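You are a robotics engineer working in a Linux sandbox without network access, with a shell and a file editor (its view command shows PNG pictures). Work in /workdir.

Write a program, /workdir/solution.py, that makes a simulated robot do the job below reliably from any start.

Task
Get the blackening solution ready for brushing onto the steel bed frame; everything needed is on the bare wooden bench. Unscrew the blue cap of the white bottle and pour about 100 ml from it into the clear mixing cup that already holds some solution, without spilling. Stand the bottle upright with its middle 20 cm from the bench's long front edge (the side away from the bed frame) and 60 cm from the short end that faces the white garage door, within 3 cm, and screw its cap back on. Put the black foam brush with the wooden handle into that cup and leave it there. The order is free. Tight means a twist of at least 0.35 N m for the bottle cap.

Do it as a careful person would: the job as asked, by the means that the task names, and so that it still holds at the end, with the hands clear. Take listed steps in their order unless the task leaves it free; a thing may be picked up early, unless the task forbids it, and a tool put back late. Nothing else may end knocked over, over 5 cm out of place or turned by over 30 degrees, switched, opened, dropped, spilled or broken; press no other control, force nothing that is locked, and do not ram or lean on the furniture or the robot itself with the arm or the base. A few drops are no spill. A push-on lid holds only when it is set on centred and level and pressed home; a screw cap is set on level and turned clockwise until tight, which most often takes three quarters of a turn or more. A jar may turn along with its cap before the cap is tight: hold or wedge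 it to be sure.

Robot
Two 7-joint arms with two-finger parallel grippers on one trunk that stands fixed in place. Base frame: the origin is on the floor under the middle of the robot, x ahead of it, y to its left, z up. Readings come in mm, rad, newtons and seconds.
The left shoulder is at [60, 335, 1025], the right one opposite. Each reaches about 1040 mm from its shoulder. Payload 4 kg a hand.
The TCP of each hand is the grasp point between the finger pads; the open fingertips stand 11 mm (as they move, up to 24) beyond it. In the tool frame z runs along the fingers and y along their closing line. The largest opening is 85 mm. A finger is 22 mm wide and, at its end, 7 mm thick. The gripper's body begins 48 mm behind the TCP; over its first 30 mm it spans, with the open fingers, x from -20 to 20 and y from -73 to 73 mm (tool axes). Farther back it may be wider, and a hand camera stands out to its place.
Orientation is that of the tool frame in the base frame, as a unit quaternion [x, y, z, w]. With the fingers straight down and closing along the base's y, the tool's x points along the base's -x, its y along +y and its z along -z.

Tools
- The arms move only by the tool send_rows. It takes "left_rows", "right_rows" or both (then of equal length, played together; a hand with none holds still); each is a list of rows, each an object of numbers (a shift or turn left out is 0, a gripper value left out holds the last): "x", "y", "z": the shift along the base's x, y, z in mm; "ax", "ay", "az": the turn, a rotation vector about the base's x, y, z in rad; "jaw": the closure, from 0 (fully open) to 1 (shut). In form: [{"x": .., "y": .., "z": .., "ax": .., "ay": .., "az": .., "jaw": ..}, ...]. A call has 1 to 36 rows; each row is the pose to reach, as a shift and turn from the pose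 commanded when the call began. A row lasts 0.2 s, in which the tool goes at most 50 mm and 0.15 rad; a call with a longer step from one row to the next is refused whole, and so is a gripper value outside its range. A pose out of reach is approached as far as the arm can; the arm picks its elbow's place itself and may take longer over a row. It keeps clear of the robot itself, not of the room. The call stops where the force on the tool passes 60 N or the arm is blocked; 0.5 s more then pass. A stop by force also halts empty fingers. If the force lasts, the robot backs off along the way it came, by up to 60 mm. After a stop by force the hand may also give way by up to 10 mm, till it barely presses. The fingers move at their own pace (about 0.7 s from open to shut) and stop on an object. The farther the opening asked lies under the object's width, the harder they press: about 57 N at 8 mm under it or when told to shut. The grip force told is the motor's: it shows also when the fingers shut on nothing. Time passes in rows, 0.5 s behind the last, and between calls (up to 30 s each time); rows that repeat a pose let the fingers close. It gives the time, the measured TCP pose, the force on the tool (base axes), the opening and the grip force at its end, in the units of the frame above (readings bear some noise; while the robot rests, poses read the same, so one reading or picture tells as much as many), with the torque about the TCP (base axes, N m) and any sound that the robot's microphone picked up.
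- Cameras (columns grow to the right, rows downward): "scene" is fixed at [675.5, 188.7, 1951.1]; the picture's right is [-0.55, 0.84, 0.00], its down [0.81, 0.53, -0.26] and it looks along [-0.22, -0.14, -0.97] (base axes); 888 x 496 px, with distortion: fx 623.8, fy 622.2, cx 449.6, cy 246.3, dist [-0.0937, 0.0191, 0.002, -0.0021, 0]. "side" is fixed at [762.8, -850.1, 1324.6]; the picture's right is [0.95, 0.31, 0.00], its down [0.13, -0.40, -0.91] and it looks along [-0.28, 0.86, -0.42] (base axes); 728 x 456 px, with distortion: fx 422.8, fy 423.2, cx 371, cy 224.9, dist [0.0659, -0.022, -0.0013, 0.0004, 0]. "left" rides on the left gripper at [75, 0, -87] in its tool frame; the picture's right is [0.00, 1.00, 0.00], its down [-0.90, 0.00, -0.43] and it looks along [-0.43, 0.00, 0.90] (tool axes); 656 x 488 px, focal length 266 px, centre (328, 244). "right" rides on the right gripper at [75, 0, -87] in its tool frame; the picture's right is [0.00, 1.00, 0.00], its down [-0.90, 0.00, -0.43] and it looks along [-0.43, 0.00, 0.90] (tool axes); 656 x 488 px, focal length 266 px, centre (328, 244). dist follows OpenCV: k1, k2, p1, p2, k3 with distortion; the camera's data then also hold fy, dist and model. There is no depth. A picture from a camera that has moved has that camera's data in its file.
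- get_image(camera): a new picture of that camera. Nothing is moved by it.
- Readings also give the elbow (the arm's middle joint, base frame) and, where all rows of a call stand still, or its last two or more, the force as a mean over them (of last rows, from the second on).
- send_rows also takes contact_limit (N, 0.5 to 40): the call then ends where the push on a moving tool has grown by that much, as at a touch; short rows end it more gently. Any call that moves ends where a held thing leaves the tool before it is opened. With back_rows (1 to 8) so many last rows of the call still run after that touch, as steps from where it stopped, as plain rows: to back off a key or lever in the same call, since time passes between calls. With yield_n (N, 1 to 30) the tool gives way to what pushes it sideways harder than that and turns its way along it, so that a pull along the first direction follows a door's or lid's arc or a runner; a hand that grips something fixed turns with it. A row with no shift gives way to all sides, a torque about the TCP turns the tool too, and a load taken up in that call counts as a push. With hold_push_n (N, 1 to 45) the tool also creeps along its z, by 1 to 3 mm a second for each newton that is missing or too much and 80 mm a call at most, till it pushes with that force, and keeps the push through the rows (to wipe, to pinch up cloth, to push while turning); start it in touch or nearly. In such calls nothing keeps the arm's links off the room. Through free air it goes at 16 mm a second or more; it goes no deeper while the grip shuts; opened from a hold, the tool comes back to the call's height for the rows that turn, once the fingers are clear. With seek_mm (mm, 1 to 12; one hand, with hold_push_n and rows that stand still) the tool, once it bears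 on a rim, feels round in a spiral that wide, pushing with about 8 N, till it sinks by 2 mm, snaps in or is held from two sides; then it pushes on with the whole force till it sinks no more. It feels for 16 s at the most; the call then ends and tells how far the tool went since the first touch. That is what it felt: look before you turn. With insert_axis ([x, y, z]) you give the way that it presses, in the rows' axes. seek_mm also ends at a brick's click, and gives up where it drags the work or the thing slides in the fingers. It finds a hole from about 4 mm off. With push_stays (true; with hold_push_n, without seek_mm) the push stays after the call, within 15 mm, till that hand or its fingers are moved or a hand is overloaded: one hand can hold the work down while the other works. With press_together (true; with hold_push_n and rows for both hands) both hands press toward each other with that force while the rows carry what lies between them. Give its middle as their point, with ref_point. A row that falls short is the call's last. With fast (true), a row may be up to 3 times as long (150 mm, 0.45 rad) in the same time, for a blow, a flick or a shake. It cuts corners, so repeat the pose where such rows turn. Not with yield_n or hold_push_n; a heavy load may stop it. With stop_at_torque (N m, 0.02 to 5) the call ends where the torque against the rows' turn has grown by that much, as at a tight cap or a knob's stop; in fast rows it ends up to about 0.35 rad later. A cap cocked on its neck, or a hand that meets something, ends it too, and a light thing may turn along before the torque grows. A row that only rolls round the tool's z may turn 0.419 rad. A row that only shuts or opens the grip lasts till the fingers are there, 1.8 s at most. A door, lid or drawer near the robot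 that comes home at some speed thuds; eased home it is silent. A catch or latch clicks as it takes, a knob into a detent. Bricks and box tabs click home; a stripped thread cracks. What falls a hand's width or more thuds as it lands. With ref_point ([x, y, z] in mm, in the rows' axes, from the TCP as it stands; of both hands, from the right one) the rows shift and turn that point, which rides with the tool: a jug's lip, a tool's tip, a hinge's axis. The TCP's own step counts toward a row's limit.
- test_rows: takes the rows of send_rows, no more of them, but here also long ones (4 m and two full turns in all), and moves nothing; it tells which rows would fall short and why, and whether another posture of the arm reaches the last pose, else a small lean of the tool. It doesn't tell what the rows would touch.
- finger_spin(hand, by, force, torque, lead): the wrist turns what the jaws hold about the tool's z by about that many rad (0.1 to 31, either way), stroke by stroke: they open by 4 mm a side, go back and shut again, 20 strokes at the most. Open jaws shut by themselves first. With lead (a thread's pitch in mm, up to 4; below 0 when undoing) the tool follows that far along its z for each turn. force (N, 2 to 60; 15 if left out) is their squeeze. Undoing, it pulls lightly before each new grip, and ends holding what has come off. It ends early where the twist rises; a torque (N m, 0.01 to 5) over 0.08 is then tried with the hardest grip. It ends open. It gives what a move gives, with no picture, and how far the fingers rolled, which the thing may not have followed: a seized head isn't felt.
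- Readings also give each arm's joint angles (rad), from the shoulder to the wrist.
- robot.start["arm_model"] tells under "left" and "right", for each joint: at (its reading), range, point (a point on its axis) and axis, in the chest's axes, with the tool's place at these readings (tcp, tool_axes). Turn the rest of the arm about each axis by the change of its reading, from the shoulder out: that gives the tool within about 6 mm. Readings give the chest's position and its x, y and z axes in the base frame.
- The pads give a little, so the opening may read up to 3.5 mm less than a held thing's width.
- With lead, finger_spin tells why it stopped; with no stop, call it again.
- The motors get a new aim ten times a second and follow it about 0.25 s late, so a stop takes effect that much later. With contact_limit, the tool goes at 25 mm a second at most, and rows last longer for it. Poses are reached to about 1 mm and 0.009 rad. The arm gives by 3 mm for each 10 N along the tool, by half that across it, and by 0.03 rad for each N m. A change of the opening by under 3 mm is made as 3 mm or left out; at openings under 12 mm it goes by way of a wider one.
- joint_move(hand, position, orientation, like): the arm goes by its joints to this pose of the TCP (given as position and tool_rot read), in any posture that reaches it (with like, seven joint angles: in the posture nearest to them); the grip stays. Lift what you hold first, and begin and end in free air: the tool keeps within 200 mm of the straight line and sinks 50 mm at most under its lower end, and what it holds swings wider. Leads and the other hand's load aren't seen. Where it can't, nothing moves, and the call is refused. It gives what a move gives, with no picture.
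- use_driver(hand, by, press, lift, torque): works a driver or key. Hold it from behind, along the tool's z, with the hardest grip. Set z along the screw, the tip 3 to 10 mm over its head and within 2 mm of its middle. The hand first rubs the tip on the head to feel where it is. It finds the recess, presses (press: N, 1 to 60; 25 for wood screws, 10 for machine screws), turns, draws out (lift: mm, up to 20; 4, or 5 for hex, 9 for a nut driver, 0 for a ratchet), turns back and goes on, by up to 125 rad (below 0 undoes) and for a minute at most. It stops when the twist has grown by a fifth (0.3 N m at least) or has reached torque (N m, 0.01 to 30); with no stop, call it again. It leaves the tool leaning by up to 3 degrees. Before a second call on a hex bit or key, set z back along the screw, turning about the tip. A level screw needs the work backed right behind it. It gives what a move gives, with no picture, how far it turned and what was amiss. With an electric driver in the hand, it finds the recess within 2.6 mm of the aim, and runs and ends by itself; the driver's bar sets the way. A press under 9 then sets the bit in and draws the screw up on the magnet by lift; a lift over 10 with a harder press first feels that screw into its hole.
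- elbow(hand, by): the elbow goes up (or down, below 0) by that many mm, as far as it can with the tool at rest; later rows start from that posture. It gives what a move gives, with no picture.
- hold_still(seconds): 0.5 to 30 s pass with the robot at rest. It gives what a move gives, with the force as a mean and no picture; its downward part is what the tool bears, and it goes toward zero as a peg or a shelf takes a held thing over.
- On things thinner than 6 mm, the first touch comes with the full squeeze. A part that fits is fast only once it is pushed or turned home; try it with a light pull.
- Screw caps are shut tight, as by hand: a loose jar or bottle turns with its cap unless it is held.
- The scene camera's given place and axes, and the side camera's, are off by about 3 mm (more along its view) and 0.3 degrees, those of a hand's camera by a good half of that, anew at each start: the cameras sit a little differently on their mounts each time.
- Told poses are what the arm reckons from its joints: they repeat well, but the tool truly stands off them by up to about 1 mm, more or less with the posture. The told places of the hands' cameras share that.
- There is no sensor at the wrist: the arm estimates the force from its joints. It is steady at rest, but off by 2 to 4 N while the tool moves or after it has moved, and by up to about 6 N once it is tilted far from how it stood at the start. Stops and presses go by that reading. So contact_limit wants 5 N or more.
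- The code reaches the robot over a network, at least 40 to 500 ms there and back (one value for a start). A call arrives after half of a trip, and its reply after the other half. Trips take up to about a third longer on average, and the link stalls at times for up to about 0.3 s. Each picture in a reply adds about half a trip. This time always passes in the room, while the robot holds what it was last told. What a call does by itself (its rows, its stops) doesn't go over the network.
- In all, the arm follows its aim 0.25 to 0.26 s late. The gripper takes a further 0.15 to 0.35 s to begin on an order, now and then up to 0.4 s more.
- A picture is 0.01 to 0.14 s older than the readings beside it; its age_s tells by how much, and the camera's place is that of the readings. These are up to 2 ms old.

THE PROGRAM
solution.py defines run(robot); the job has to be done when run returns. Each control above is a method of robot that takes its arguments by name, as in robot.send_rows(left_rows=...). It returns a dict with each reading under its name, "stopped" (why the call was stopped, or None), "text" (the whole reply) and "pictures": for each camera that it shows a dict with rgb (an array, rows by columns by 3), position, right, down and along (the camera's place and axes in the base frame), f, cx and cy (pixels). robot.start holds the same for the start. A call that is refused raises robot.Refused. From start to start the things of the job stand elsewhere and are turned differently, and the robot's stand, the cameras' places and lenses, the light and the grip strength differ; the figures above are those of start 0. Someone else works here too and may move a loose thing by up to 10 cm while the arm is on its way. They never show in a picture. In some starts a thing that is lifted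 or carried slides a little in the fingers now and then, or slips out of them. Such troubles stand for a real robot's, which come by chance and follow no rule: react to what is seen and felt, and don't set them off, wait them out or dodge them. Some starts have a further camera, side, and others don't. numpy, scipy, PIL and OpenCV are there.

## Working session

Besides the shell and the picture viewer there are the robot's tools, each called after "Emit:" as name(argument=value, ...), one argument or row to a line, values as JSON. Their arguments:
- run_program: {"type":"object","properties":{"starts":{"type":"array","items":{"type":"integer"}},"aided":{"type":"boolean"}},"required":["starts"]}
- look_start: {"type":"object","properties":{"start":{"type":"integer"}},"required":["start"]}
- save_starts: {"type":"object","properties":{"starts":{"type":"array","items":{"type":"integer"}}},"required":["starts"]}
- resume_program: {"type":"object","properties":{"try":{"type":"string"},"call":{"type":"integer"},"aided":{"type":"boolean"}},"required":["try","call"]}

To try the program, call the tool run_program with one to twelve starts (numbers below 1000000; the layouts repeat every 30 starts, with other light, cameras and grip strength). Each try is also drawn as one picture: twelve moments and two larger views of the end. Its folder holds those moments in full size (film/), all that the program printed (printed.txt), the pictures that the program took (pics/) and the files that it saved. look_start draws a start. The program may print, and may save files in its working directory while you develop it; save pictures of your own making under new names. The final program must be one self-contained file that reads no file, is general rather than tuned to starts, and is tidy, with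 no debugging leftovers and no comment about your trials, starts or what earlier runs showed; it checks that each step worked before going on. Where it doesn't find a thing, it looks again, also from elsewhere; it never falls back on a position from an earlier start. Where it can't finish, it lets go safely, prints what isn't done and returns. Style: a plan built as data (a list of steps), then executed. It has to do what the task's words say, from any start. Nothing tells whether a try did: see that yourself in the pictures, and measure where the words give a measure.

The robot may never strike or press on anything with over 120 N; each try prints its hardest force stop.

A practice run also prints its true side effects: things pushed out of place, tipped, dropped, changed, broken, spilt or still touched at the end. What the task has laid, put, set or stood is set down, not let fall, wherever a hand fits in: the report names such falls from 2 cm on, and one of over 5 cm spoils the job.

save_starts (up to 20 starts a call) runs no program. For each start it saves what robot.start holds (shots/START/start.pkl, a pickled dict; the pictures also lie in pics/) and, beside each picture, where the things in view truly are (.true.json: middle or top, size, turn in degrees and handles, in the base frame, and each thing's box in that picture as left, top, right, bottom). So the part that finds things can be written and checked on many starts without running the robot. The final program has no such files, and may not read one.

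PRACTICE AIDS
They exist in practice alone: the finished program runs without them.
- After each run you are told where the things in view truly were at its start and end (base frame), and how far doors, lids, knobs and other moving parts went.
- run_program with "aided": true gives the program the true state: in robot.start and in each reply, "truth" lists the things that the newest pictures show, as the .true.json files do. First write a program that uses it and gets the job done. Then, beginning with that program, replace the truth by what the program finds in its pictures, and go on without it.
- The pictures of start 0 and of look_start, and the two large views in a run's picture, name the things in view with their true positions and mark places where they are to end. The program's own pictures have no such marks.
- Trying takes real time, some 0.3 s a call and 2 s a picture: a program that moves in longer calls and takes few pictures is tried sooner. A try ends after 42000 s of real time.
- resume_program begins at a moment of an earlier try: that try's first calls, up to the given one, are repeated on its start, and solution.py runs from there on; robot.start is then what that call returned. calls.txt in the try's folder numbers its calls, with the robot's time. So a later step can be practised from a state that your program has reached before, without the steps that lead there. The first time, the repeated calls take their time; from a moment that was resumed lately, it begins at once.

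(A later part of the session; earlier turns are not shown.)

```bash
cd /workdir && cat src/a_head.py src/b_arm.py src/c_view.py
```

```text
"""Gets the blackening solution ready: uncap the bottle, pour 100 ml, cap it, stand it in its place, put the brush in.

The left hand holds the bottle from the side. The right hand works the cap, and watches the level in the cup with its
camera while the left one pours. Whichever hand reaches better takes the brush. Lengths are in mm and angles in rad,
in the base frame.
"""
from collections import namedtuple

import cv2
import numpy as np
from scipy import ndimage
from scipy.spatial.transform import Rotation

# What is asked.
POUR_ML = 100.0
GOAL_FROM_FRONT, GOAL_FROM_END = 200.0, 600.0
CAP_TWIST = 0.55

# The things. Outlines are (height, radius).
BENCH_TOP = 800.0
BOTTLE = np.array([(0, 36), (114, 36), (138, 27.5), (151, 13.4), (168, 13.4)])
BOTTLE_RADIUS, NECK_TOP, NECK_RADIUS = 36.0, 168.0, 13.4
CAP_TOP, CAP_HEIGHT, CAP_RADIUS = 171.0, 16.0, 16.5
CUP = np.array([(0, 38.5), (60, 43.5), (118, 49.0)])
CUP_FLOOR, RIM_HEIGHT, RIM_RADIUS = 4.0, 123.0, 52.0
BRUSH_LENGTH, FOAM_LENGTH, FOAM_WIDTH, FOAM_HEIGHT, HANDLE_RADIUS = 175.0, 65.0, 50.0, 16.0, 5.5

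UP = np.array([0.0, 0.0, 1.0])
rad = np.radians


np.set_printoptions(precision=2, suppress=True, linewidth=170)  #dbg
def note(*a): print(*a, file=NOTES, flush=True)  #dbg
NOTES = open("notes.txt", "w")  #dbg
class Trouble(Exception):
    """A step did not work."""


class NoWay(Trouble):
    """The room, as far as it is known, leaves no way for a move."""


class Refusal(Trouble):
    """The robot has not taken a call."""


# ---------------------------------------------------------------- geometry

def norm(v):
    return np.linalg.norm(v, axis=-1)


def heading(yaw):
    yaw = np.asarray(yaw, float)
    return np.stack([np.cos(yaw), np.sin(yaw), np.zeros_like(yaw)], -1)


def wrap(angle):
    return (angle + np.pi) % (2 * np.pi) - np.pi


def turn(axis, angle):
    """Rotation matrices about unit axes; both arguments broadcast."""
    v = np.asarray(axis, float) * np.asarray(angle, float)[..., None]
    return Rotation.from_rotvec(v.reshape(-1, 3)).as_matrix().reshape(v.shape + (3,))


def turn_vector(R):
    return Rotation.from_matrix(R.reshape(-1, 3, 3)).as_rotvec().reshape(R.shape[:-1])


def apply(R, v):
    return (R @ np.asarray(v, float)[..., None])[..., 0]


def tool_axes(yaw, pitch, roll=0.0):
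    """The tool pointing toward yaw, pitch below level; unrolled, its camera is on top."""
    return turn(UP, yaw) @ turn((0, 1, 0), np.pi / 2 + np.asarray(pitch)) @ turn(UP, np.pi + np.asarray(roll))


def on_bench(xy, height=0.0):
    xy = np.asarray(xy, float)[..., :2]
    return np.concatenate([xy, np.zeros_like(xy[..., :1])], -1) + (BENCH_TOP + np.asarray(height))[..., None] * UP


def level(poses, height=FOAM_HEIGHT / 2):
    """The frames of the level brush at (x, y, direction of the foam); it lies on the bench unless it is higher."""
    return on_bench(poses, height), turn(UP, poses[..., 2])


def grid(*axes):
    """All combinations of the values, one flat array for each axis."""
    return [a.ravel() for a in np.meshgrid(*axes, indexing="ij")]


def place_balls(balls, p, R):
    """Balls (x, y, z, radius) of a body, with that body at the poses p, R."""
    centres = p[..., None, :] + balls[:, :3] @ np.swapaxes(R, -1, -2)
    return np.concatenate([centres, np.broadcast_to(balls[:, 3:], centres.shape[:-1] + (1,))], -1)


def rings(outline, foot, axes=np.eye(3)):
    """Points round a body with this outline."""
    circle = heading(rad(np.arange(0, 360, 22.5)))
    return foot + np.vstack([height * UP + radius * circle for height, radius in outline]) @ axes.T


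def finger_reach(opening):
    """How far the fingertips stand beyond the TCP."""
    return np.sqrt(57.15 ** 2 - (opening / 2 - 5.2) ** 2) - 32.3


def hand_balls(opening, fingers=True):
    """The hand and wrist as balls in the tool frame."""
    half, tip = opening / 2, finger_reach(opening)
    balls = [(0, 0, -70, 26), (0, 0, -104, 40), (0, 0, -140, 43), (80, 0, -101, 22), (-46, 0, -101, 24),
             (0, 0, -185, 48), (0, 0, -230, 48), (0, 0, -270, 50), (0, 0, -310, 58)]
    for s in (-1, 1):
        balls += [(64, 26 * s, -153, 24), (0, (half + 15) * s, tip - 56, 21), (0, (38 + 0.4 * half) * s, -76, 22)]
        if fingers:
            balls += [(0, (half + 4) * s, tip - 9, 12), (0, (half + 6) * s, tip - 29, 13)]
    return np.array(balls, float)


def hand_blocks(opening):
    """The parts of the hand that its own camera sees, as convex bodies in the tool frame."""
    half, tip = opening / 2, finger_reach(opening)
    blocks = [[(20, -45, -52), (20, 45, -52), (38, -45, -76), (38, 45, -76)]]
    for s in (-1, 1):
        blocks += [[(12, s * (half - 1), tip + 1), (12, s * (half + 8), tip + 1),
                    (12, s * (half - 1), tip - 38), (12, s * (half + 15), tip - 38)],
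                   [(15, s * (half - 1), tip - 38), (15, s * (half + 30), tip - 44), (15, s * (half + 60), -76),
                    (20, s * (half - 2), tip - 50), (20, s * 8, -76)]]
    return [np.vstack([block, np.multiply(block, (-1, 1, 1))]) for block in blocks]


class Arm:
    """One arm's kinematics, from the model that the robot tells."""

    def __init__(self, start, name):
        model = start["arm_model"][name]
        axes, chest = np.array(start["chest axes"]), np.array(start["chest position"])
        self.zero = np.array(model["at"])
        self.limit = np.array(model["range"])[:, 1]
        self.points = np.array(model["point"]) @ axes + chest
        self.axes = np.array(model["axis"]) @ axes
        self.axes /= norm(self.axes)[:, None]
        self.tcp = np.array(model["tcp"]) @ axes + chest
        self.tool = Rotation.from_matrix((np.array(model["tool_axes"]) @ axes).T).as_matrix()
        self.shoulder = np.append(self.points[0, :2], self.points[1, 2])
        links = np.diff([self.points[1], self.points[3], self.points[5], self.tcp], axis=0)
        self.lengths = norm(links)
        mast = [(-50, 0, z, 60) for z in range(850, 1700, 100)]
        self.stand = np.array(mast + [(self.shoulder[0], side * self.shoulder[1], z, 60) for side in (-1, 1) for z in (820, 900)])
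        self.sense = np.ones(7)
        self.sense[::2] = np.sign(np.sum(self.axes[::2] * np.vstack([UP, links]), 1))

    def forward(self, q):
        """TCP, tool axes and elbow at these joint angles."""
        R, shift = np.eye(3), np.zeros(3)
        for j in range(7):
            point = apply(R, self.points[j]) + shift
            if j == 3:
                elbow = point
            R = R @ turn(self.axes[j], q[..., j] - self.zero[j])
            shift = point - apply(R, self.points[j])
        return apply(R, self.tcp) + shift, R @ self.tool, elbow

    def solve(self, p, R):
        """Joint angles with the elbow up, the elbow, and the ease: how far (mm) the pose is from any limit."""
        upper, fore, tool = self.lengths
        span = p - tool * R[..., 2] - self.shoulder
        length = norm(span)
        q1 = np.arctan2(span[..., 1], span[..., 0])
        q4 = np.arccos(np.clip((length ** 2 - upper ** 2 - fore ** 2) / (2 * upper * fore), -1, 1))
        q2 = np.arctan2(norm(span[..., :2]), span[..., 2]) - np.arctan2(fore * np.sin(q4), upper + fore * np.cos(q4))
        M = np.swapaxes(turn(UP, q1) @ turn((0, 1, 0), q2 + q4), -1, -2) @ R @ turn(UP, np.pi)
        level = 1 - 2 * R[..., 2, 2] ** 2
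        bend = np.where(M[..., 0, 2] < 0.9 * level * np.abs(M[..., 1, 2]), -1.0, 1.0)
        q5 = np.arctan2(bend * M[..., 1, 2], bend * M[..., 0, 2])
        q6 = bend * np.arccos(np.clip(M[..., 2, 2], -1, 1))
        q7 = np.arctan2(bend * M[..., 2, 1], -bend * M[..., 2, 0])
        q = np.stack([q1, q2, np.zeros_like(q1), q4, q5, q6, q7], -1) * self.sense
        elbow = self.shoulder + upper * (np.sin(q2)[..., None] * heading(q1) + np.cos(q2)[..., None] * UP)
        ease = np.minimum(1.5 * (upper + fore - length), 150 * (self.limit - np.abs(q)).min(-1))
        return q, elbow, ease

    def balls(self, p, R, elbow, hand):
        """The hand's balls at these poses, with the forearm and the upper arm."""
        wrist = p - self.lengths[2] * R[..., 2]
        share = np.array([0.25, 0.5, 0.75, 1.0])[:, None]
        centres = np.concatenate([wrist[..., None, :] + share * (elbow - wrist)[..., None, :],
                                  elbow[..., None, :] + 0.8 * share * (self.shoulder - elbow)[..., None, :]], -2)
        links = np.concatenate([centres, np.full(centres.shape[:-1] + (1,), 60.0)], -1)
        return np.concatenate([place_balls(hand, p, R), links], -2)


class Bench:
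    """The bench top: its front corner on the garage door's side, and the direction away from its front edge."""

    def __init__(self, corner, yaw):
        self.corner, self.yaw = np.asarray(corner, float), yaw
        self.axes = np.array([heading(yaw)[:2], heading(yaw - np.pi / 2)[:2]])

    def point(self, from_front, from_end):
        return self.corner + np.stack([from_front, from_end], -1) @ self.axes

    def measure(self, xy):
        """Distances from the front edge and from the end."""
        return (np.asarray(xy)[..., :2] - self.corner) @ self.axes.T


class Room:
    """What the arms have to keep clear of: the bench, the clutter on it and the things of the job."""
    CELL, FIRST, SHAPE = 10.0, np.array([-100.0, -200.0, 0.0]), (75, 170, 50)

    def __init__(self, bench):
        self.bench = bench
        self.heights, self.distance = np.zeros(self.SHAPE[:2]), np.full(self.SHAPE, 1000.0)
        self.bottle = self.cup = self.brush = self.cap = None
        self.dipped = False

    def set_clutter(self, heights):
        """Low heights count as flat, since a flat thing hides as much wood as a low tent over it would."""
        self.heights = heights
        likely = np.interp(heights, (0, 20, 140, 200, 240), (0, 15, 25, 200, 240))
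        free = np.arange(self.SHAPE[2]) * self.CELL >= likely[..., None]
        if not free.all():
            self.distance = ndimage.distance_transform_edt(free) * self.CELL - self.CELL / 2

    def cells(self):
        """The bench points that the clutter's heights belong to."""
        index = np.indices(self.SHAPE[:2]) * self.CELL
        return self.bench.point(index[0] + self.FIRST[0], index[1] + self.FIRST[1])

    def posts(self, skip):
        """The things of the job as upright cylinders (x, y, radius, height)."""
        posts = []
        if self.bottle is not None and "bottle" not in skip:
            posts += [(*self.bottle, BOTTLE_RADIUS, 140), (*self.bottle, CAP_RADIUS, CAP_TOP)]
        if self.cup is not None and "cup" not in skip:
            posts += [(*self.cup, RIM_RADIUS + 2, RIM_HEIGHT + 2)]
            if self.dipped:
                posts += [(*self.cup, RIM_RADIUS + 25, BRUSH_LENGTH + 15)]
        if self.cap is not None and "cap" not in skip:
            posts += [(*self.cap, CAP_RADIUS, CAP_HEIGHT)]
        if self.brush is not None and "brush" not in skip:
            for along, radius in ((-78, 10), (-58, 10), (-38, 10), (-18, 10), (2, 10), (42, 31), (68, 31)):
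                posts += [(*(self.brush[:2] + along * heading(self.brush[2])[:2]), radius, FOAM_HEIGHT)]
        return posts

    def clearance(self, balls, skip=()):
        """The least gap between each set of balls and the room, leaving out what skip names."""
        flat, height = self.bench.measure(balls), balls[..., 2] - BENCH_TOP
        index = (np.concatenate([flat, height[..., None]], -1) - self.FIRST) / self.CELL
        gap = ndimage.map_coordinates(self.distance, np.moveaxis(index, -1, 0), order=1, mode="nearest")
        if "bench" not in skip:
            gap = np.minimum(gap, height)
        for x, y, radius, top in self.posts(skip):
            side, above = norm(balls[..., :2] - (x, y)) - radius, height - top
            outside = np.hypot(np.maximum(side, 0), np.maximum(above, 0))
            gap = np.minimum(gap, outside + np.minimum(np.maximum(side, above), 0))
        return (gap - balls[..., 3]).min(-1)


def gap_between(balls, others):
    """The least gap between each set of balls and one other set."""
    x, y, z, radius = np.ascontiguousarray(np.moveaxis(balls, -1, 0), np.float32)
    gap = np.full(x.shape, np.inf, np.float32)
    for ox, oy, oz, other_radius in np.asarray(others, np.float32):
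        np.minimum(gap, np.sqrt((x - ox) ** 2 + (y - oy) ** 2 + (z - oz) ** 2) - other_radius, out=gap)
    return (gap - radius).min(-1)


# ---------------------------------------------------------------- seeing

CLIPPED = 249


def ramp(value, low, high):
    return np.clip((value - low) / (high - low), 0, 1)


class View:
    """One picture with its camera, leaving out what the convex bodies in_front hide.

    Colours are scaled so that the bench's wood always looks the same.
    """
    WOOD = np.array([205.0, 176.0, 134.0])

    def __init__(self, picture, in_front=()):
        self.origin = np.array(picture["position"], float)
        self.axes = np.array([picture["right"], picture["down"], picture["along"]], float)
        self.focal = np.array([picture["f"], picture.get("fy", picture["f"])], float)
        self.centre = np.array([picture["cx"], picture["cy"]], float) - 0.5
        self.lens = np.array(picture.get("dist", np.zeros(5)), float)
        rgb = cv2.GaussianBlur(np.asarray(picture["rgb"], np.float32), (0, 0), 0.7)
        self.size = np.array(rgb.shape[1::-1])
        clipped = rgb.max(2) > CLIPPED
        rgb = rgb * self.balance(rgb)
        self.light = light = rgb.mean(2)
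        self.warmth = warmth = (rgb[..., 0] - rgb[..., 2]) / (rgb.sum(2) + 30)
        self.wood = np.maximum(ramp(warmth, 0.085, 0.11) * ramp(warmth, 0.21, 0.18) * ramp(light, 100, 130), clipped)
        self.white = ramp(warmth, 0.105, 0.08) * ramp(warmth, -0.02, 0.005) * ramp(light, 90, 135)
        self.blue = ramp(warmth, 0.005, -0.035)
        self.cool = ramp(warmth, 0.09, 0.05) * ramp(light, 200, 170)
        self.dark = ramp(light, 100, 75) * ramp(warmth, -0.05, -0.02)
        self.tone = np.log(light + 15)
        self.slopes = np.dstack([cv2.Sobel(channel, cv2.CV_32F, dx, 1 - dx, scale=1 / 8)
                                 for dx in (1, 0) for channel in (self.tone, 4 * cv2.GaussianBlur(warmth, (0, 0), 1))])
        self.open = np.zeros(light.shape, np.float32)
        self.open[1:-1, 1:-1] = 1
        for points in in_front:
            pixels = self.project(points)
            pixels = pixels[pixels[:, 0] > -999]
            if len(pixels) > 2:
                cv2.fillConvexPoly(self.open, cv2.convexHull(np.round(pixels).astype(np.int32)), 0)

    def balance(self, rgb):
        """Channel gains, from the warmest of the pixels that look at bench height in front of the robot."""
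        v, u = np.mgrid[0:self.size[1]:4, 0:self.size[0]:4].reshape(2, -1)
        rays = np.c_[(np.c_[u, v] - self.centre) / self.focal, np.ones(len(u))] @ self.axes
        hits = self.origin + rays * (BENCH_TOP - self.origin[2]) / np.minimum(rays[:, 2:], -1e-3)
        ahead = np.all((hits[:, :2] > (430, -800)) & (hits[:, :2] < (1300, 600)), 1)
        colours = rgb[v, u][ahead]
        if len(colours) < 100:
            return np.float32(1)
        colours = colours[colours[:, 0] >= 0.65 * np.percentile(colours[:, 0], 95)]
        if np.sum(colours.max(1) <= CLIPPED) >= 30:
            colours = colours[colours.max(1) <= CLIPPED]
        excess = colours[:, 0] - colours[:, 2]
        top = np.percentile(excess, 95)
        return (self.WOOD / np.maximum(np.median(colours[excess >= top - 0.25 * abs(top)], 0), 40)).astype(np.float32)

    def project(self, points):
        """Pixels of points; those behind the camera or far outside its view come out as -1000."""
        c = (np.asarray(points) - self.origin) @ self.axes.T
        x, y = np.moveaxis(c[..., :2] / np.maximum(c[..., 2:], 1e-3), -1, 0)
        r2 = np.minimum(x * x + y * y, 9.0)
        k1, k2, p1, p2, k3 = self.lens
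        gain = 1 + r2 * (k1 + r2 * (k2 + r2 * k3))
        bent = np.stack([x * gain + 2 * p1 * x * y + p2 * (r2 + 2 * x * x),
                         y * gain + 2 * p2 * x * y + p1 * (r2 + 2 * y * y)], -1)
        return np.where((r2 < 3.5)[..., None], bent * self.focal + self.centre, -1000.0)

    def inside(self, pixels):
        return self.at(self.open, pixels) > 0.99

    @staticmethod
    def at(image, pixels):
        """The image's values at the pixels, 0 outside it."""
        flat = np.asarray(pixels, np.float32).reshape(-1, 2)
        rows = np.concatenate([flat, np.zeros((1024 - len(flat) % 1024, 2), np.float32)]).reshape(-1, 1024, 2)
        values = cv2.remap(image, rows, None, cv2.INTER_LINEAR).reshape((-1,) + image.shape[2:])
        return values[:len(flat)].reshape(pixels.shape[:-1] + image.shape[2:])

    def sample(self, image, points):
        return self.at(image, self.project(points))

    def grain(self, point):
        """The size of a pixel at that point."""
        return norm(point - self.origin) / self.focal[0]

    def across(self, points, along):
        """Pixels of points on a curve, and the unit normals of its image."""
        pixels = self.project(points)
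        tangent = self.project(points + 0.5 * along) - pixels
        return pixels, tangent[..., ::-1] * (1, -1) / (norm(tangent)[..., None] + 1e-9)

    def contrast(self, pixels, normal):
        """How fast the colour changes at the pixels, along the normals."""
        slopes = self.at(self.slopes, pixels)
        return norm(slopes[..., :2] * normal[..., :1] + slopes[..., 2:] * normal[..., 1:])

    def edge(self, curve, faint=0.05):
        """How well (0 to 1) the picture shows an edge along a curve, by the part of it that lies in view."""
        points, along, real = curve
        pixels, normal = self.across(points, along)
        strength = self.contrast(pixels, normal)
        return self.mean(strength / (strength + faint), real & self.inside(pixels))

    def band(self, curve, half_width):
        """How well the picture shows edges on both sides of a curve."""
        points, along, real = curve
        pixels, normal = self.across(points, along)
        aside = normal * (half_width / self.grain(points))[..., None]
        strength = np.sqrt(self.contrast(pixels + aside, normal) * self.contrast(pixels - aside, normal))
        return self.mean(strength / (strength + 0.1), real & self.inside(pixels + aside) & self.inside(pixels - aside))

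    def ridge(self, curve, half_width):
        """How well the picture shows a bright line along a curve."""
        points, along, real = curve
        pixels, normal = self.across(points, along)
        aside = normal * np.maximum(1.0 + half_width / self.grain(points), 2.0)[..., None]
        rise = self.at(self.tone, pixels) - (self.at(self.tone, pixels + aside) + self.at(self.tone, pixels - aside)) / 2
        return self.mean(rise / (np.abs(rise) + 0.15), real & self.inside(pixels + aside) & self.inside(pixels - aside))

    def share(self, image, points):
        """The mean of an image over the points that lie in view."""
        pixels = self.project(points)
        return self.mean(self.at(image, pixels), self.inside(pixels), 0.9)

    @staticmethod
    def mean(values, valid, least=0.6):
        return (values * valid).sum(-1) / np.maximum(valid.sum(-1), least * valid.shape[-1])


class Round:
    """Round bodies (a foot point and an axis each) as a camera sees them; angle 0 faces the camera."""

    def __init__(self, view, foot, axis=UP):
        self.foot, self.axis = foot[..., None, :], np.broadcast_to(axis, foot.shape)[..., None, :]
        to_camera = view.origin - self.foot
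        self.camera_height = np.sum(to_camera * self.axis, -1)
        flat = to_camera - self.camera_height[..., None] * self.axis
        self.camera_radius = norm(flat) + 1e-6
        self.front = flat / self.camera_radius[..., None]
        self.side = np.cross(self.axis, self.front)

    def spoke(self, angle):
        return np.cos(angle)[..., None] * self.front + np.sin(angle)[..., None] * self.side

    def points(self, height, radius, angle):
        height, radius = np.asarray(height, float), np.asarray(radius, float)
        return self.foot + height[..., None] * self.axis + radius[..., None] * self.spoke(angle)

    def hoop(self, height, radius, first=-180, last=180, count=24):
        """A curve round the body between two angles in degrees."""
        angle = rad(first + (np.arange(count) + 0.5) * (last - first) / count)
        return self.points(height, radius, angle), self.spoke(angle + np.pi / 2), True

    def flanks(self, outline, heights):
        """The two curves along which the body stands out against what is behind it."""
        height, hand = grid(heights, (-1, 1))
        radius = np.interp(height, *outline.T)
        slope = (np.interp(height + 0.1, *outline.T) - radius) / 0.1
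        cosine = (radius - slope * (height - self.camera_height)) / self.camera_radius
        angle = hand * np.arccos(np.clip(cosine, -1, 1))
        return self.points(height, radius, angle), self.axis + slope[:, None] * self.spoke(angle), np.abs(cosine) < 0.95


def best_of(score, poses):
    values = np.concatenate([score(poses[i:i + 4000]) for i in range(0, len(poses), 4000)])
    return poses[np.argmax(values)], values.max()


def polish(score, pose, steps, rounds=4):
    """Climbs to the best score near a pose on ever finer grids."""
    pattern = np.stack(grid(*[np.linspace(-1, 1, 7)] * len(pose)), -1)
    for k in range(rounds):
        pose, value = best_of(score, pose + pattern * np.asarray(steps) * 0.45 ** k)
    return pose, value
```

```bash
cd /workdir && cat src/d_find.py
```

```text
def most_agreeing(values, width):
    """Which of the values lie in the fullest window of that width."""
    order = np.sort(values)
    first = order[np.argmax(np.searchsorted(order, order + width) - np.arange(len(order)))]
    return (values >= first) & (values <= first + width)


def find_bench(views):
    """The bench by its front edge and its left end, or None where the views don't show both."""
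    step = 3.0
    cells = np.stack(np.meshgrid(np.arange(250, 1100, step), np.arange(-1000, 1100, step), indexing="ij"), -1)
    fronts, ends = [np.zeros((0, 2))], [np.zeros((0, 2))]
    for view in views:
        pixels = view.project(on_bench(cells))
        seen = view.inside(pixels)
        parts, count = ndimage.label(ndimage.binary_opening(view.at(view.wood, pixels) > 0.5, iterations=3))
        if count == 0:
            continue
        top = parts == 1 + np.argmax(np.bincount(parts.ravel())[1:])
        j = np.flatnonzero(top.any(0))
        i = top.argmax(0)[j]
        fronts.append(cells[i, j][(i > 4) & seen[i - 4, j]] - (step / 2, 0))
        i = np.flatnonzero(top.any(1))
        j = top.shape[1] - 1 - top[:, ::-1].argmax(1)[i]
        ends.append(cells[i, j][seen[i, np.minimum(j + 6, top.shape[1] - 1)]] + (0, step / 2))
    fronts, ends = np.vstack(fronts), np.vstack(ends)
    if len(fronts) < 150 or len(ends) < 30:
        return None
    yaw = max(rad(np.arange(-25, 25, 0.25)), key=lambda a: most_agreeing(fronts @ heading(a)[:2], 12).sum())
    fronts = fronts[most_agreeing(fronts @ heading(yaw)[:2], 16)]
    yaw = -np.arctan(np.polyfit(fronts[:, 1], fronts[:, 0], 1)[0])
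    back, left = heading(yaw)[:2], heading(yaw + np.pi / 2)[:2]
    front = np.mean(fronts @ back)
    ends = ends[(ends @ back < front + 300) & (ends @ left > np.percentile(fronts @ left, 99) - 30)] @ left
    if len(ends) < 25 or most_agreeing(ends, 16).sum() < 25:
        return None
    return Bench(front * back + ends[most_agreeing(ends, 16)].mean() * left, yaw)


def find_clutter(views, room):
    """How high other things than those of the job may stand on each bench cell; the first view is from above."""
    cells = room.cells()
    bare = np.any([view.sample(view.wood, on_bench(cells)) >= 0.5 for view in views], 0)
    hull = cv2.convexHull(np.argwhere(ndimage.binary_opening(bare, iterations=2))[:, ::-1].astype(np.int32))
    covered = ndimage.binary_erosion(cv2.fillConvexPoly(np.zeros(bare.shape, np.uint8), hull, 1))
    covered &= np.all(room.bench.measure(cells) > 15, -1)
    eye = views[0].origin
    for x, y, radius, top in room.posts(()):
        for height in np.linspace(0, top, 6):
            behind = eye[:2] + ((x, y) - eye[:2]) * (eye[2] - BENCH_TOP) / (eye[2] - BENCH_TOP - height)
            covered &= norm(cells - behind) > 1.15 * radius + 12
    return carve(views, room, 240.0 * covered)


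def carve(views, room, heights):
    """The heights, cut down to where one of the views sees bare wood through them."""
    cells, carved, covered = room.cells(), np.zeros(heights.shape), heights > 0
    for level in np.arange(0, heights.max(), 20.0):
        for view in views:
            covered[covered] = view.sample(view.wood, on_bench(cells[covered], level)) < 0.5
        covered = ndimage.binary_opening(covered & (heights > level), np.ones((2, 2)))
        carved[covered] = level + 20
    return carved


CAP = np.array([(0, CAP_RADIUS), (CAP_HEIGHT, CAP_RADIUS)])


def cap_score(view, foot, axis=UP):
    """How well the blue cap fits, with the middle of its lower edge at each foot."""
    cap = Round(view, foot, axis)
    from_above = ramp(np.abs(cap.camera_height - CAP_HEIGHT / 2) / cap.camera_radius, 0.3, 0.8)[..., 0]
    angle = rad(np.arange(-150, 181, 30.0))
    blue = (from_above * view.share(view.blue, cap.points(CAP_HEIGHT, 11, angle))
            + (1 - from_above) * view.share(view.blue, cap.points(8, CAP_RADIUS, angle / 3.5)))
    edges = (2 * view.edge(cap.hoop(CAP_HEIGHT, CAP_RADIUS, 100, 260, 12)) * from_above
             + 2 * view.edge(cap.flanks(CAP, np.arange(2.0, 15, 3))) * (1 - from_above)
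             + view.edge(cap.hoop(0, CAP_RADIUS, -75, 75, 12)))
    return (0.25 + 0.75 * blue) * edges / 3


def held_cap_score(view, foot, axis):
    """How well the cap fits, for the camera of the hand that holds it."""
    cap = Round(view, foot, axis)
    blue = view.share(view.blue, cap.points(CAP_HEIGHT, 13, rad(np.arange(0, 360, 30.0))))
    top, skirt = cap.hoop(CAP_HEIGHT, CAP_RADIUS - 0.5, count=36), cap.hoop(0, CAP_RADIUS - 0.5, -55, 55, 12)
    return (0.5 + 0.5 * blue) * (2 * view.edge(top, 0.1) + view.edge(skirt, 0.1)) / 3


def worn_cap_score(view, foot):
    """How well the upright cap fits, for the camera of the hand that holds the bottle."""
    cap = Round(view, foot)
    blue = view.share(view.blue, cap.points(CAP_HEIGHT / 2, CAP_RADIUS, rad(np.arange(-50, 51, 10.0))))
    edges = (view.edge(cap.hoop(0, CAP_RADIUS, -65, 65, 20), 0.15) + view.edge(cap.flanks(CAP, np.arange(2, 15, 1.5)), 0.15)
             + 0.5 * view.edge(cap.hoop(CAP_HEIGHT, CAP_RADIUS - 0.5, 100, 260, 12), 0.15))
    return (0.25 + 0.75 * blue) * edges / 2.5


def body_score(view, foot):
    """How well the bottle's white body fits, with the middle of its bottom at each foot."""
    body = Round(view, foot)
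    height, angle = grid((128, 136, 143), rad(np.arange(-60, 61, 30.0)))
    from_above = ramp((body.camera_height - 120) / body.camera_radius, 1.5, 3)[..., 0]
    angle = angle * (1 + from_above[..., None])
    white = view.share(view.white, body.points(height, np.interp(height, *BOTTLE.T), angle))
    edges = (view.edge(body.hoop(120, BOTTLE_RADIUS, 70, 290, 16)) * from_above
             + view.edge(body.flanks(BOTTLE, np.linspace(10, 153, 18))) * (1 - from_above))
    return (0.2 + 0.8 * white ** 2) * edges


def held_score(view, foot, axis):
    """How well the bottle's shoulder and top fit, with or without the cap, for the camera of the hand that holds it."""
    body = Round(view, foot, axis)
    mouth = body.hoop(NECK_TOP, NECK_RADIUS - 0.6)
    neck = (0.5 * view.ridge(mouth, 0.6) + 0.35 * view.edge(mouth)
            + 0.4 * view.edge(body.flanks(BOTTLE, np.linspace(154, 166, 5))))
    top = np.maximum(neck, cap_score(view, foot + (CAP_TOP - CAP_HEIGHT) * axis, axis))
    return 0.55 * view.edge(body.flanks(BOTTLE, np.linspace(96, 153, 26))) + 0.45 * top


def wears_cap(view, foot, axis):
    """Whether the top of the bottle's neck is much darker than its shoulder."""
    body, angles = Round(view, foot, axis), rad(np.arange(-30, 31, 10.0))
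    neck, shoulder = (view.sample(view.light, body.points(height, np.interp(height, *BOTTLE.T), angles)).mean()
                      for height in (NECK_TOP - 4, 140))
    return neck < 0.55 * shoulder


def mouth_score(view, xy):
    """How well the standing bottle's open mouth fits each place, seen from above."""
    neck = Round(view, on_bench(xy))
    dark = view.share(view.dark, neck.points(NECK_TOP, 0.6 * NECK_RADIUS, rad(np.arange(0, 360, 30.0))))
    return (0.25 + 0.75 * dark) * view.edge(neck.hoop(NECK_TOP, NECK_RADIUS - 1.2))


def top_score(view, xy):
    """How well the cap on the standing bottle fits each place."""
    return cap_score(view, on_bench(xy, CAP_TOP - CAP_HEIGHT))


def loose_cap_score(view, xy):
    return cap_score(view, on_bench(xy))


def bottle_score(view, xy):
    return np.sqrt(body_score(view, on_bench(xy)) * top_score(view, xy))


def open_bottle_score(view, xy):
    from_above = view.origin[2] > BENCH_TOP + NECK_TOP + 80
    body = body_score(view, on_bench(xy))
    return np.sqrt(body * mouth_score(view, xy)) if from_above else body


def cup_score(view, xy):
    """How well the cup fits each place, by its rim and its far wall; the liquid may mirror a lamp."""
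    cup = Round(view, on_bench(xy))
    height, angle = grid((70, 90, 110), rad(np.arange(140, 221, 20.0)))
    cool = view.share(view.cool, cup.points(height, 0.9 * np.interp(height, *CUP.T), angle))
    from_side = ramp(cup.camera_radius / cup.camera_height, 0.5, 1.2)[..., 0]
    rim = view.ridge(cup.hoop(RIM_HEIGHT, RIM_RADIUS, count=36), 3.0)
    wall = view.edge(cup.flanks(CUP, np.arange(10.0, 115, 8))) + 0.5 * view.edge(cup.hoop(0, CUP[0, 1], -60, 60, 10))
    return (0.25 + 0.75 * cool) * (rim * (1 - 0.6 * from_side) + 0.5 * wall * from_side)


def rim_score(view, xy):
    """How well the cup fits each place, for a camera that looks into it from nearby."""
    cup = Round(view, on_bench(xy))
    height, angle = grid((60, 80, 100), rad(np.arange(140, 221, 20.0)))
    wall = 1 - view.share(view.wood, cup.points(height, np.interp(height, *CUP.T), angle))
    rim = cup.hoop(RIM_HEIGHT, RIM_RADIUS, count=36)
    return wall * (0.7 * view.band(rim, 2.0) + 0.35 * view.ridge(rim, 3.0)
                   + 0.2 * view.edge(cup.flanks(CUP, np.arange(10.0, 60, 5))))


def foam_score(view, xy):
    """How much a dark patch of the foam's size stands alone on the wood at each place."""
    ring = heading(rad(np.arange(0, 360, 30.0)))
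    centre = on_bench(xy, FOAM_HEIGHT / 2)[..., None, :]
    return view.share(view.dark, centre + np.vstack([3 * ring[::3], 19 * ring])) * view.share(view.wood, centre + 56 * ring)


class Brush:
    """Brushes by their frames: the origin is the middle, x runs along the handle to the foam, y across the foam."""
    TIP, ROOT, HALF, FACE = BRUSH_LENGTH / 2, BRUSH_LENGTH / 2 - FOAM_LENGTH, FOAM_WIDTH / 2, FOAM_HEIGHT / 2

    def __init__(self, middle, axes):
        self.middle, self.axes = middle[..., None, :], np.swapaxes(axes, -1, -2)

    def points(self, along, aside=(0,), above=0):
        return self.middle + np.stack(grid(along, aside, (above,)), -1) @ self.axes

    def lengthwise(self, *place):
        return self.points(*place), self.axes[..., :1, :], True

    def crosswise(self, *place):
        return self.points(*place), self.axes[..., 1:2, :], True


def brush_score(view, poses):
    """How well the whole lying brush fits each pose."""
    brush = Brush(*level(poses))
    tip, root, half = brush.TIP, brush.ROOT, brush.HALF
    foam = np.linspace(root + 6, tip - 6, 5)
    dark = view.share(view.dark, brush.points(foam, np.linspace(5 - half, half - 5, 5), 4))
    sides = view.edge(brush.lengthwise(foam, (-half, half), 2))
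    ends = view.edge(brush.crosswise((root, tip), (5 - half, 13 - half, half - 13, half - 5)))
    stretch = np.linspace(6 - tip, root - 8, 12)
    flanked = np.maximum(*(view.share(view.dark, brush.points(stretch, (aside,))) for aside in (-14, 14)))
    axis = brush.lengthwise(stretch)
    handle = view.ridge(axis, 1.3 * HANDLE_RADIUS) * view.share(view.wood, axis[0]) * (1 - 0.8 * flanked)
    return dark ** 2 * (0.25 * sides + 0.15 * ends + 0.8 * handle)


def handle_score(view, poses):
    """How well the handle with its free end fits each pose, for a camera close by."""
    brush = Brush(*level(poses))
    last, rest, beyond = (view.band(brush.lengthwise(np.linspace(*stretch, 8) - brush.TIP), HANDLE_RADIUS)
                          for stretch in ((2, 16), (22, 85), (-18, -4)))
    return np.sqrt(rest * np.maximum(last - 0.7 * beyond, 0))


def near_brush_score(view, poses):
    """How well the handle and the foam's root fit each pose, for a camera close by."""
    brush = Brush(*level(poses))
    root, aside = brush.ROOT, (-20, -12, 12, 20)
    dark = view.share(view.dark, brush.points((root + 3, root + 9), aside, 4))
    bare = 1 - view.share(view.dark, brush.points((root - 14, root - 20), aside))
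    sides = view.edge(brush.lengthwise((root + 4, root + 10), (-brush.HALF, brush.HALF), 4))
    end = view.edge(brush.crosswise((root,), aside, -7))
    return dark * bare * (0.15 * sides + 0.3 * end + handle_score(view, poses))


def held_brush_score(view, middle, axes):
    """How well the brush fits each frame, for the camera of the hand that holds the handle's end."""
    brush = Brush(middle, axes)
    flat, across = np.linspace(brush.ROOT + 3, brush.TIP - 14, 8), (-21, -16, -11, 11, 16, 21)
    handle = brush.lengthwise(brush.ROOT - np.linspace(4, 40, 8))
    pixels = view.project(brush.points(flat[::2], across, brush.FACE))
    darker = view.share(view.tone, handle[0])[..., None] - view.at(view.tone, pixels)
    curves = (brush.lengthwise(flat, (-brush.HALF,), brush.FACE), brush.lengthwise(flat, (brush.HALF,), brush.FACE),
              brush.crosswise((brush.TIP,), across), brush.crosswise((brush.ROOT,), across, -brush.FACE))
    outline = sum(view.edge(curve, 0.1) for curve in curves) + view.band(handle, HANDLE_RADIUS)
    return view.mean(ramp(darker, 0.15, 0.45), view.inside(pixels)) * outline / 5


def foam_in_cup(view, cup):
    """Whether a camera that looks down into the cup sees black foam there, and not just the blue liquid."""
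    spots = on_bench(cup + np.stack(grid(*[np.arange(-24, 25, 3.0)] * 2), -1), FOAM_LENGTH)
    note("foam share %.2f" % view.share(view.dark * ramp(view.light, 80, 60), spots))  #dbg
    return view.share(view.dark * ramp(view.light, 80, 60), spots) > 0.13


def places(room, near, radius, step):
    """A grid of bench points round a place, or over the front part of the bench where there is none."""
    if near is None:
        return room.bench.point(*grid(np.arange(0, 420, step), np.arange(0, 1400, step)))
    offsets = np.arange(-radius, radius + step, step)
    return np.stack(grid(offsets, offsets), -1) + near[:2]


def find_round(score, view, room, near=None, radius=0):
    """The best place for a round thing, and its score."""
    middle = room.bench.point(150, 600) if near is None else near
    step = np.clip(2.2 * view.grain(on_bench(middle, 100)), 1.0, 4.0)
    xy, _ = best_of(lambda p: score(view, p), places(room, near, radius, step))
    return polish(lambda p: score(view, p), xy, (2 * step, 2 * step))


def find_brush(view, room, near=None, radius=0):
    """The best pose for the brush, and its score."""
    spots = places(room, near, radius + BRUSH_LENGTH / 2, 5.0)
    values = foam_score(view, spots)
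    step = np.clip(2.0 * view.grain(on_bench(spots[np.argmax(values)])), 1.5, 3.0)
    dx, dy, yaw = grid(np.arange(-9, 9.1, step), np.arange(-9, 9.1, step), rad(np.arange(0, 360, 3.0)))
    offsets = np.c_[np.c_[dx, dy] - (BRUSH_LENGTH - FOAM_LENGTH) / 2 * heading(yaw)[:, :2], yaw]
    found = [] if near is None else [polish(lambda p: brush_score(view, p), near, (14, 14, 0.15), 5)]
    for _ in range(12):
        spot = spots[np.argmax(values)]
        pose, _ = best_of(lambda p: brush_score(view, p), np.append(spot, 0) + offsets)
        found.append(polish(lambda p: brush_score(view, p), pose, (4, 4, 0.06)))
        values[norm(spots - spot) < 35] = 0
        if values.max() < 0.2:
            break
    return max(found, key=lambda f: f[1])


def find_near(score, pose, *offsets):
    """The best pose on a grid of offsets from a pose, polished, and its score."""
    pose, _ = best_of(score, pose + np.stack(grid(*offsets), -1))
    return polish(score, pose, [1.2 * (axis[1] - axis[0]) for axis in offsets], 3)


def find_within(score, low, high, steps):
    """The best pose between two bounds, by ever closer samples round the best ones so far, and its score."""
    random = np.random.default_rng(0)
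    poses = random.uniform(low, high, (8000, len(low)))
    values = score(poses)
    for k in range(6):
        best = np.argsort(values)[-(200 >> k):]
        near = random.choice(poses[best], 2000) + random.normal(0, np.multiply(steps, 0.7 ** k), (2000, len(low)))
        poses, values = np.vstack([poses[best], near]), np.append(values[best], score(near))
    return poses[np.argmax(values)], values.max()


def find_level(view, cup):
    """The height at which the liquid meets the cup's far wall, seen over the rim, and how clear (0 to 1) that is."""
    heights, angles = np.arange(8, 95, 0.25), rad(np.arange(100, 261, 2.5))
    wall = Round(view, on_bench(cup))
    points = wall.points(heights[:, None], np.interp(heights, *CUP.T)[:, None] - 1, angles)
    pixels, normal = view.across(points, wall.spoke(angles + np.pi / 2))
    share = (BENCH_TOP + RIM_HEIGHT - points[..., 2:]) / (view.origin[2] - points[..., 2:])
    seen = view.inside(pixels) & (norm((points + share * (view.origin - points))[..., :2] - cup) < RIM_RADIUS - 7)
    strength = view.contrast(pixels, normal)
    profile = view.mean(strength / (strength + 0.15), seen, 0.2)
    k = np.argmax(profile)
    near = slice(max(k - 16, 0), k + 17)
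    weights = np.maximum(profile[near] - 0.7 * profile[k], 1e-9)
    return np.sum(heights[near] * weights) / weights.sum(), profile[k] - np.median(profile)


def cup_volume(level):
    """The millilitres in the cup at that level."""
    heights = np.linspace(0, level, 50)
    return np.pi * np.mean(np.interp(heights, *CUP.T) ** 2) * level / 1000


def retained(tilt):
    """The millilitres that the bottle can hold at that tilt."""
    heights = np.arange(1.5, NECK_TOP, 1.0)
    radii = np.interp(heights, *BOTTLE.T) - 1
    chord = np.clip(((NECK_TOP - heights) / np.tan(tilt) - (NECK_RADIUS - 1)) / radii, -1, 1)
    return np.sum(radii ** 2 * (np.pi - np.arccos(chord) + chord * np.sqrt(1 - chord ** 2))) / 1000


def tilt_for(millilitres):
    """The tilt at which the bottle holds just so much."""
    tilts = rad(np.arange(112, 39, -1.0))
    return np.interp(millilitres, [retained(tilt) for tilt in tilts], tilts)
```

```bash
cd /workdir && cat src/e_hand.py
```

```text
# ---------------------------------------------------------------- moving

FULL_OPENING = 85.0
NO_BALLS = np.zeros((0, 4))


def strain(margin, least, ample):
    """The cost of a margin: 0 where it is ample, 1 at the least that will do, endless below that."""
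    return np.where(margin < least, np.inf, (np.maximum(ample - margin, 0) / (ample - least)) ** 2)


def listed(values):
    return [float(v) for v in values]


class Link:
    """The robot with its newest readings."""

    def __init__(self, robot):
        self.robot, self.readings = robot, robot.start

    def call(self, control, **arguments):
        try:
            reply = getattr(self.robot, control)(**arguments)
        except self.robot.Refused as refusal:
            raise Refusal(f"{control} was refused: {refusal}")
        if "left_position" in reply:
            self.readings = reply
        return reply

    def picture(self, camera):
        return self.call("get_image", camera=camera)["pictures"][camera]


class Hand:
    """One hand with its arm. Its load is what it holds, as balls in the tool frame."""

    def __init__(self, link, name):
        self.link, self.name, self.arm = link, name, Arm(link.robot.start, name)
        self.room, self.other, self.load = None, None, NO_BALLS

    def read(self, key):
        return np.array(self.link.readings[f"{self.name}_{key}"], float)

    @property
    def p(self):
        return self.read("position")

    @property
    def R(self):
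        return Rotation.from_quat(self.read("tool_rot")).as_matrix()

    @property
    def width(self):
        return float(self.read("grip_width"))

    @property
    def body(self):
        return np.vstack([hand_balls(self.width), self.load])

    @property
    def balls(self):
        return self.arm.balls(self.p, self.R, self.read("elbow"), self.body)

    def view(self, *in_front):
        picture = self.link.picture(self.name)
        return View(picture, [self.p + block @ self.R.T for block in hand_blocks(self.width)] + list(in_front))

    def gap(self, p, R, elbow, body, skip, others):
        balls = self.arm.balls(p, R, elbow, body)
        return np.minimum(self.room.clearance(balls, skip), gap_between(balls, others))

    def reach(self, p, R):
        """What it costs that each path, a row of poses, comes near the arm's limits; and the elbow along it."""
        q, elbow, ease = self.arm.solve(p, R)
        jumps = np.abs(np.diff(q, axis=-2)).max((-1, -2), initial=0) > 1.3
        return np.where(jumps, np.inf, strain(ease.min(-1), 8, 60)), elbow

    def cost(self, p, R, body, skip=(), others=NO_BALLS, least=6.0, ample=45.0):
        """The cost of each path: how near it comes to the arm's limits and to what is in the way."""
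        R = np.broadcast_to(R, p.shape + (3,))
        cost, elbow = self.reach(p, R)
        for batch in np.array_split(np.flatnonzero(np.isfinite(cost)), 1 + p.size // 15000):
            cost[batch] += strain(self.gap(p[batch], R[batch], elbow[batch], body, skip, others).min(-1), least, ample)
        return cost

    def send(self, rows, **options):
        return self.link.call("send_rows", **{f"{self.name}_rows": rows}, **options)

    def rows(self, p, R):
        moves = np.c_[p - self.p, turn_vector(R @ self.R.T)]
        return [dict(zip(("x", "y", "z", "ax", "ay", "az"), listed(move))) for move in moves]

    def follow(self, p, R, step=35.0, swing=0.12, **options):
        """Goes through the poses, at most step and swing a row. Tells whether it was stopped on the way."""
        p = np.vstack([self.p, p])
        R = np.concatenate([[self.R], np.broadcast_to(R, (len(p) - 1, 3, 3))])
        shifts, turns = np.diff(p, axis=0), turn_vector(R[1:] @ np.swapaxes(R[:-1], 1, 2))
        marks = np.append(0, np.cumsum(np.maximum(norm(shifts) / step, norm(turns) / swing) + 1e-6))
        count = int(np.ceil(marks[-1]))
        index = np.interp(np.append(np.arange(count) + 0.5, count) / count * marks[-1], marks, np.arange(len(p)))
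        k = np.minimum(index.astype(int), len(shifts) - 1)
        p, R = p[k] + (index - k)[:, None] * shifts[k], turn(turns[k], index - k) @ R[k]
        for part in np.array_split(np.arange(len(p)), 1 + len(p) // 22):
            stopped = self.send(self.rows(p[part], R[part]), **options)["stopped"]
            if stopped:
                note(self.name, "stopped:", stopped, self.p, self.read("force"))  #dbg
                return stopped
        return None

    def go(self, p, R=None, **pace):
        """Goes through the poses and makes sure that it has arrived."""
        p = np.reshape(p, (-1, 3))
        R = np.broadcast_to(self.R if R is None else R, p.shape + (3,))
        stopped = self.follow(p, R, **pace)
        if stopped or norm(self.p - p[-1]) > 8 or norm(turn_vector(R[-1] @ self.R.T)) > 0.06:
            note(self.name, "short", self.p, p[-1], self.read("joint angles"), self.link.readings["text"][-300:])  #dbg
            raise Trouble(f"the {self.name} hand did not get there ({stopped or 'out of reach'})")

    def touch(self, p, force=7.0, step=2.0):
        """Creeps straight toward p. Tells whether it has met something."""
        return bool(self.follow([p], self.R, step=step, contact_limit=force))

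    def grip(self, opening):
        """Asks for that opening and waits for the fingers."""
        self.send([{"jaw": float(np.clip(1 - opening / FULL_OPENING, 0, 1))}] * 3)

    def roll(self, angle):
        """Turns about the tool's z."""
        count = int(np.ceil(abs(angle) / 0.35))
        turns = np.outer(np.arange(1, count + 1) / count * angle, self.R[:, 2])
        if self.send([dict(zip(("ax", "ay", "az"), listed(v))) for v in turns])["stopped"]:
            raise Trouble(f"the {self.name} hand could not roll")

    def plan_travel(self, p, R):
        """The cheapest way to the pose: straight up, by the joints through some postures, straight down.

        A load is kept low and over the bench's bare front part.
        """
        q, body = self.read("joint angles"), self.body
        others = np.vstack([self.other.balls, self.arm.stand])
        heights = np.array([0.0, 50, 110, 180, 260])

        def column(p, R):
            path = p + heights[:, None, None] * np.linspace(0, 1, 6)[:, None] * UP
            R = np.broadcast_to(R, path.shape + (3,))
            angles, elbow, ease = self.arm.solve(path, R)
            gap = self.gap(path, R, elbow, body, (), others)
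            fine = (ease.min(1) >= min(ease[0, 0], 8) - 1) & (gap.min(1) >= min(gap[0, 0], 15) - 4)
            fine &= np.abs(np.diff(angles, axis=1)).max((1, 2)) < 0.6
            return angles[:, -1], np.flatnonzero(fine)

        def best_way(i, j, postures):
            legs = np.diff(postures, axis=1)
            paths = postures[:, :-1, None] + np.linspace(0, 1, 24)[:, None] * legs[:, :, None]
            tcp, axes, elbow = self.arm.forward(paths)
            gap = self.gap(tcp, axes, elbow, body, (), others).min((1, 2))
            cost = (2 * strain(gap, 15, 65) + (heights[i] + heights[j]) / 800 + np.abs(legs).max(-1).sum(-1) / 12
                    + norm(np.diff(tcp, axis=2)).sum((1, 2)) / 2500)
            if len(self.load):
                astray = ramp(np.abs(self.room.bench.measure(tcp)[..., 0] - 170), 80, 200)
                cost += 1.5 * astray.mean((1, 2)) + (tcp[..., 2].max((1, 2)) - max(p[2], self.p[2])) / 250
            k = np.argmin(cost)
            return cost[k], heights[i[k]], heights[j[k]], postures[k, 1:]

        tops, rises = column(self.p, self.R)
        overs, lifts = column(p, R)
        tops += q - tops[0]
        i, j = grid(rises, lifts)
        best = best_way(i, j, np.stack([tops[i], overs[j]], 1))
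        random = np.random.default_rng(0)
        for spread in (0.6, 1.0, 1.4):
            if best[0] < 1.2:
                break
            i, j = random.choice(rises, 250), random.choice(lifts, 250)
            via = tops[i] + random.uniform(0.1, 0.9, (250, 7)) * (overs[j] - tops[i])
            via += spread * random.normal(0, (0.3, 0.3, 0.2, 0.3, 0.4, 0.4, 0.4), (250, 7))
            via = np.clip(via, 0.2 - self.arm.limit, self.arm.limit - 0.2)
            via[:, 3] = np.maximum(via[:, 3], 0.4)
            best = min(best, best_way(i, j, np.stack([tops[i], via, overs[j]], 1)), key=lambda way: way[0])
        return best

    def travel(self, p, R):
        """Goes to the pose through free air, into the posture with the elbow up."""
        cost, rise, lift, postures = self.plan_travel(p, R)
        note(self.name, "travel", p, "cost %.2f" % cost, rise, lift, len(postures), postures[-1])  #dbg
        if not np.isfinite(cost):
            raise NoWay(f"there is no free way for the {self.name} hand")
        if rise:
            self.go(self.p + rise * UP)
        stops = [self.read("joint angles")]
        for posture in postures:
            legs = 1 + int(np.max(np.abs(posture - stops[-1]) / (1.3, 1.3, 1.3, 1.3, 1.6, 1.6, 3.2)))
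            stops += list(np.linspace(stops[-1], posture, legs + 1)[1:])
        poses = [self.arm.forward(stop)[:2] for stop in stops[1:-1]] + [(p + lift * UP, R)]
        for posture, pose in zip(stops[1:], poses):
            self.swing(posture, *pose)
        if lift or norm(self.p - p) > 3:
            self.go(p, R)

    def swing(self, posture, p, R):
        """Goes by the joints to the posture or, where the robot won't, by rows along the same way."""
        try:
            stopped = self.link.call("joint_move", hand=self.name, position=listed(p), like=listed(posture),
                                     orientation=listed(Rotation.from_matrix(R).as_quat()))["stopped"]
        except Refusal:
            note("joint_move refused", self.read("joint angles"), posture)  #dbg
            stopped = self.follow(*self.arm.forward(np.linspace(self.read("joint angles"), posture, 12)[1:])[:2])
        if np.abs(self.read("joint angles") - posture).max() > 0.15: note("posture off", self.read("joint angles"), posture)  #dbg
        if stopped or norm(self.p - p) > 25:
            note("swing stopped", stopped, self.p, p)  #dbg
            raise Trouble(f"the {self.name} arm was stopped on its way ({stopped or 'out of reach'})")

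    def upright(self, p, wrist=None):
        """The tool's axes for pointing straight down at p, with the last joint at that angle or about as it is."""
        if wrist is None:
            wrist = np.clip(self.read("joint angles")[6], -2.4, 2.4)
        R = tool_axes(rad(np.arange(0, 360, 2.0)), np.pi / 2)
        return R[np.argmin(np.abs(self.arm.solve(np.tile(p, (len(R), 1)), R)[0][:, 6] - wrist))]

    def park(self):
        """Goes out of the way of the other arm and of the scene camera."""
        rest = self.arm.shoulder + (305, np.sign(self.arm.shoulder[1]) * 215, 130)
        if norm(self.p - rest) > 60:
            self.travel(rest, self.upright(rest))
```

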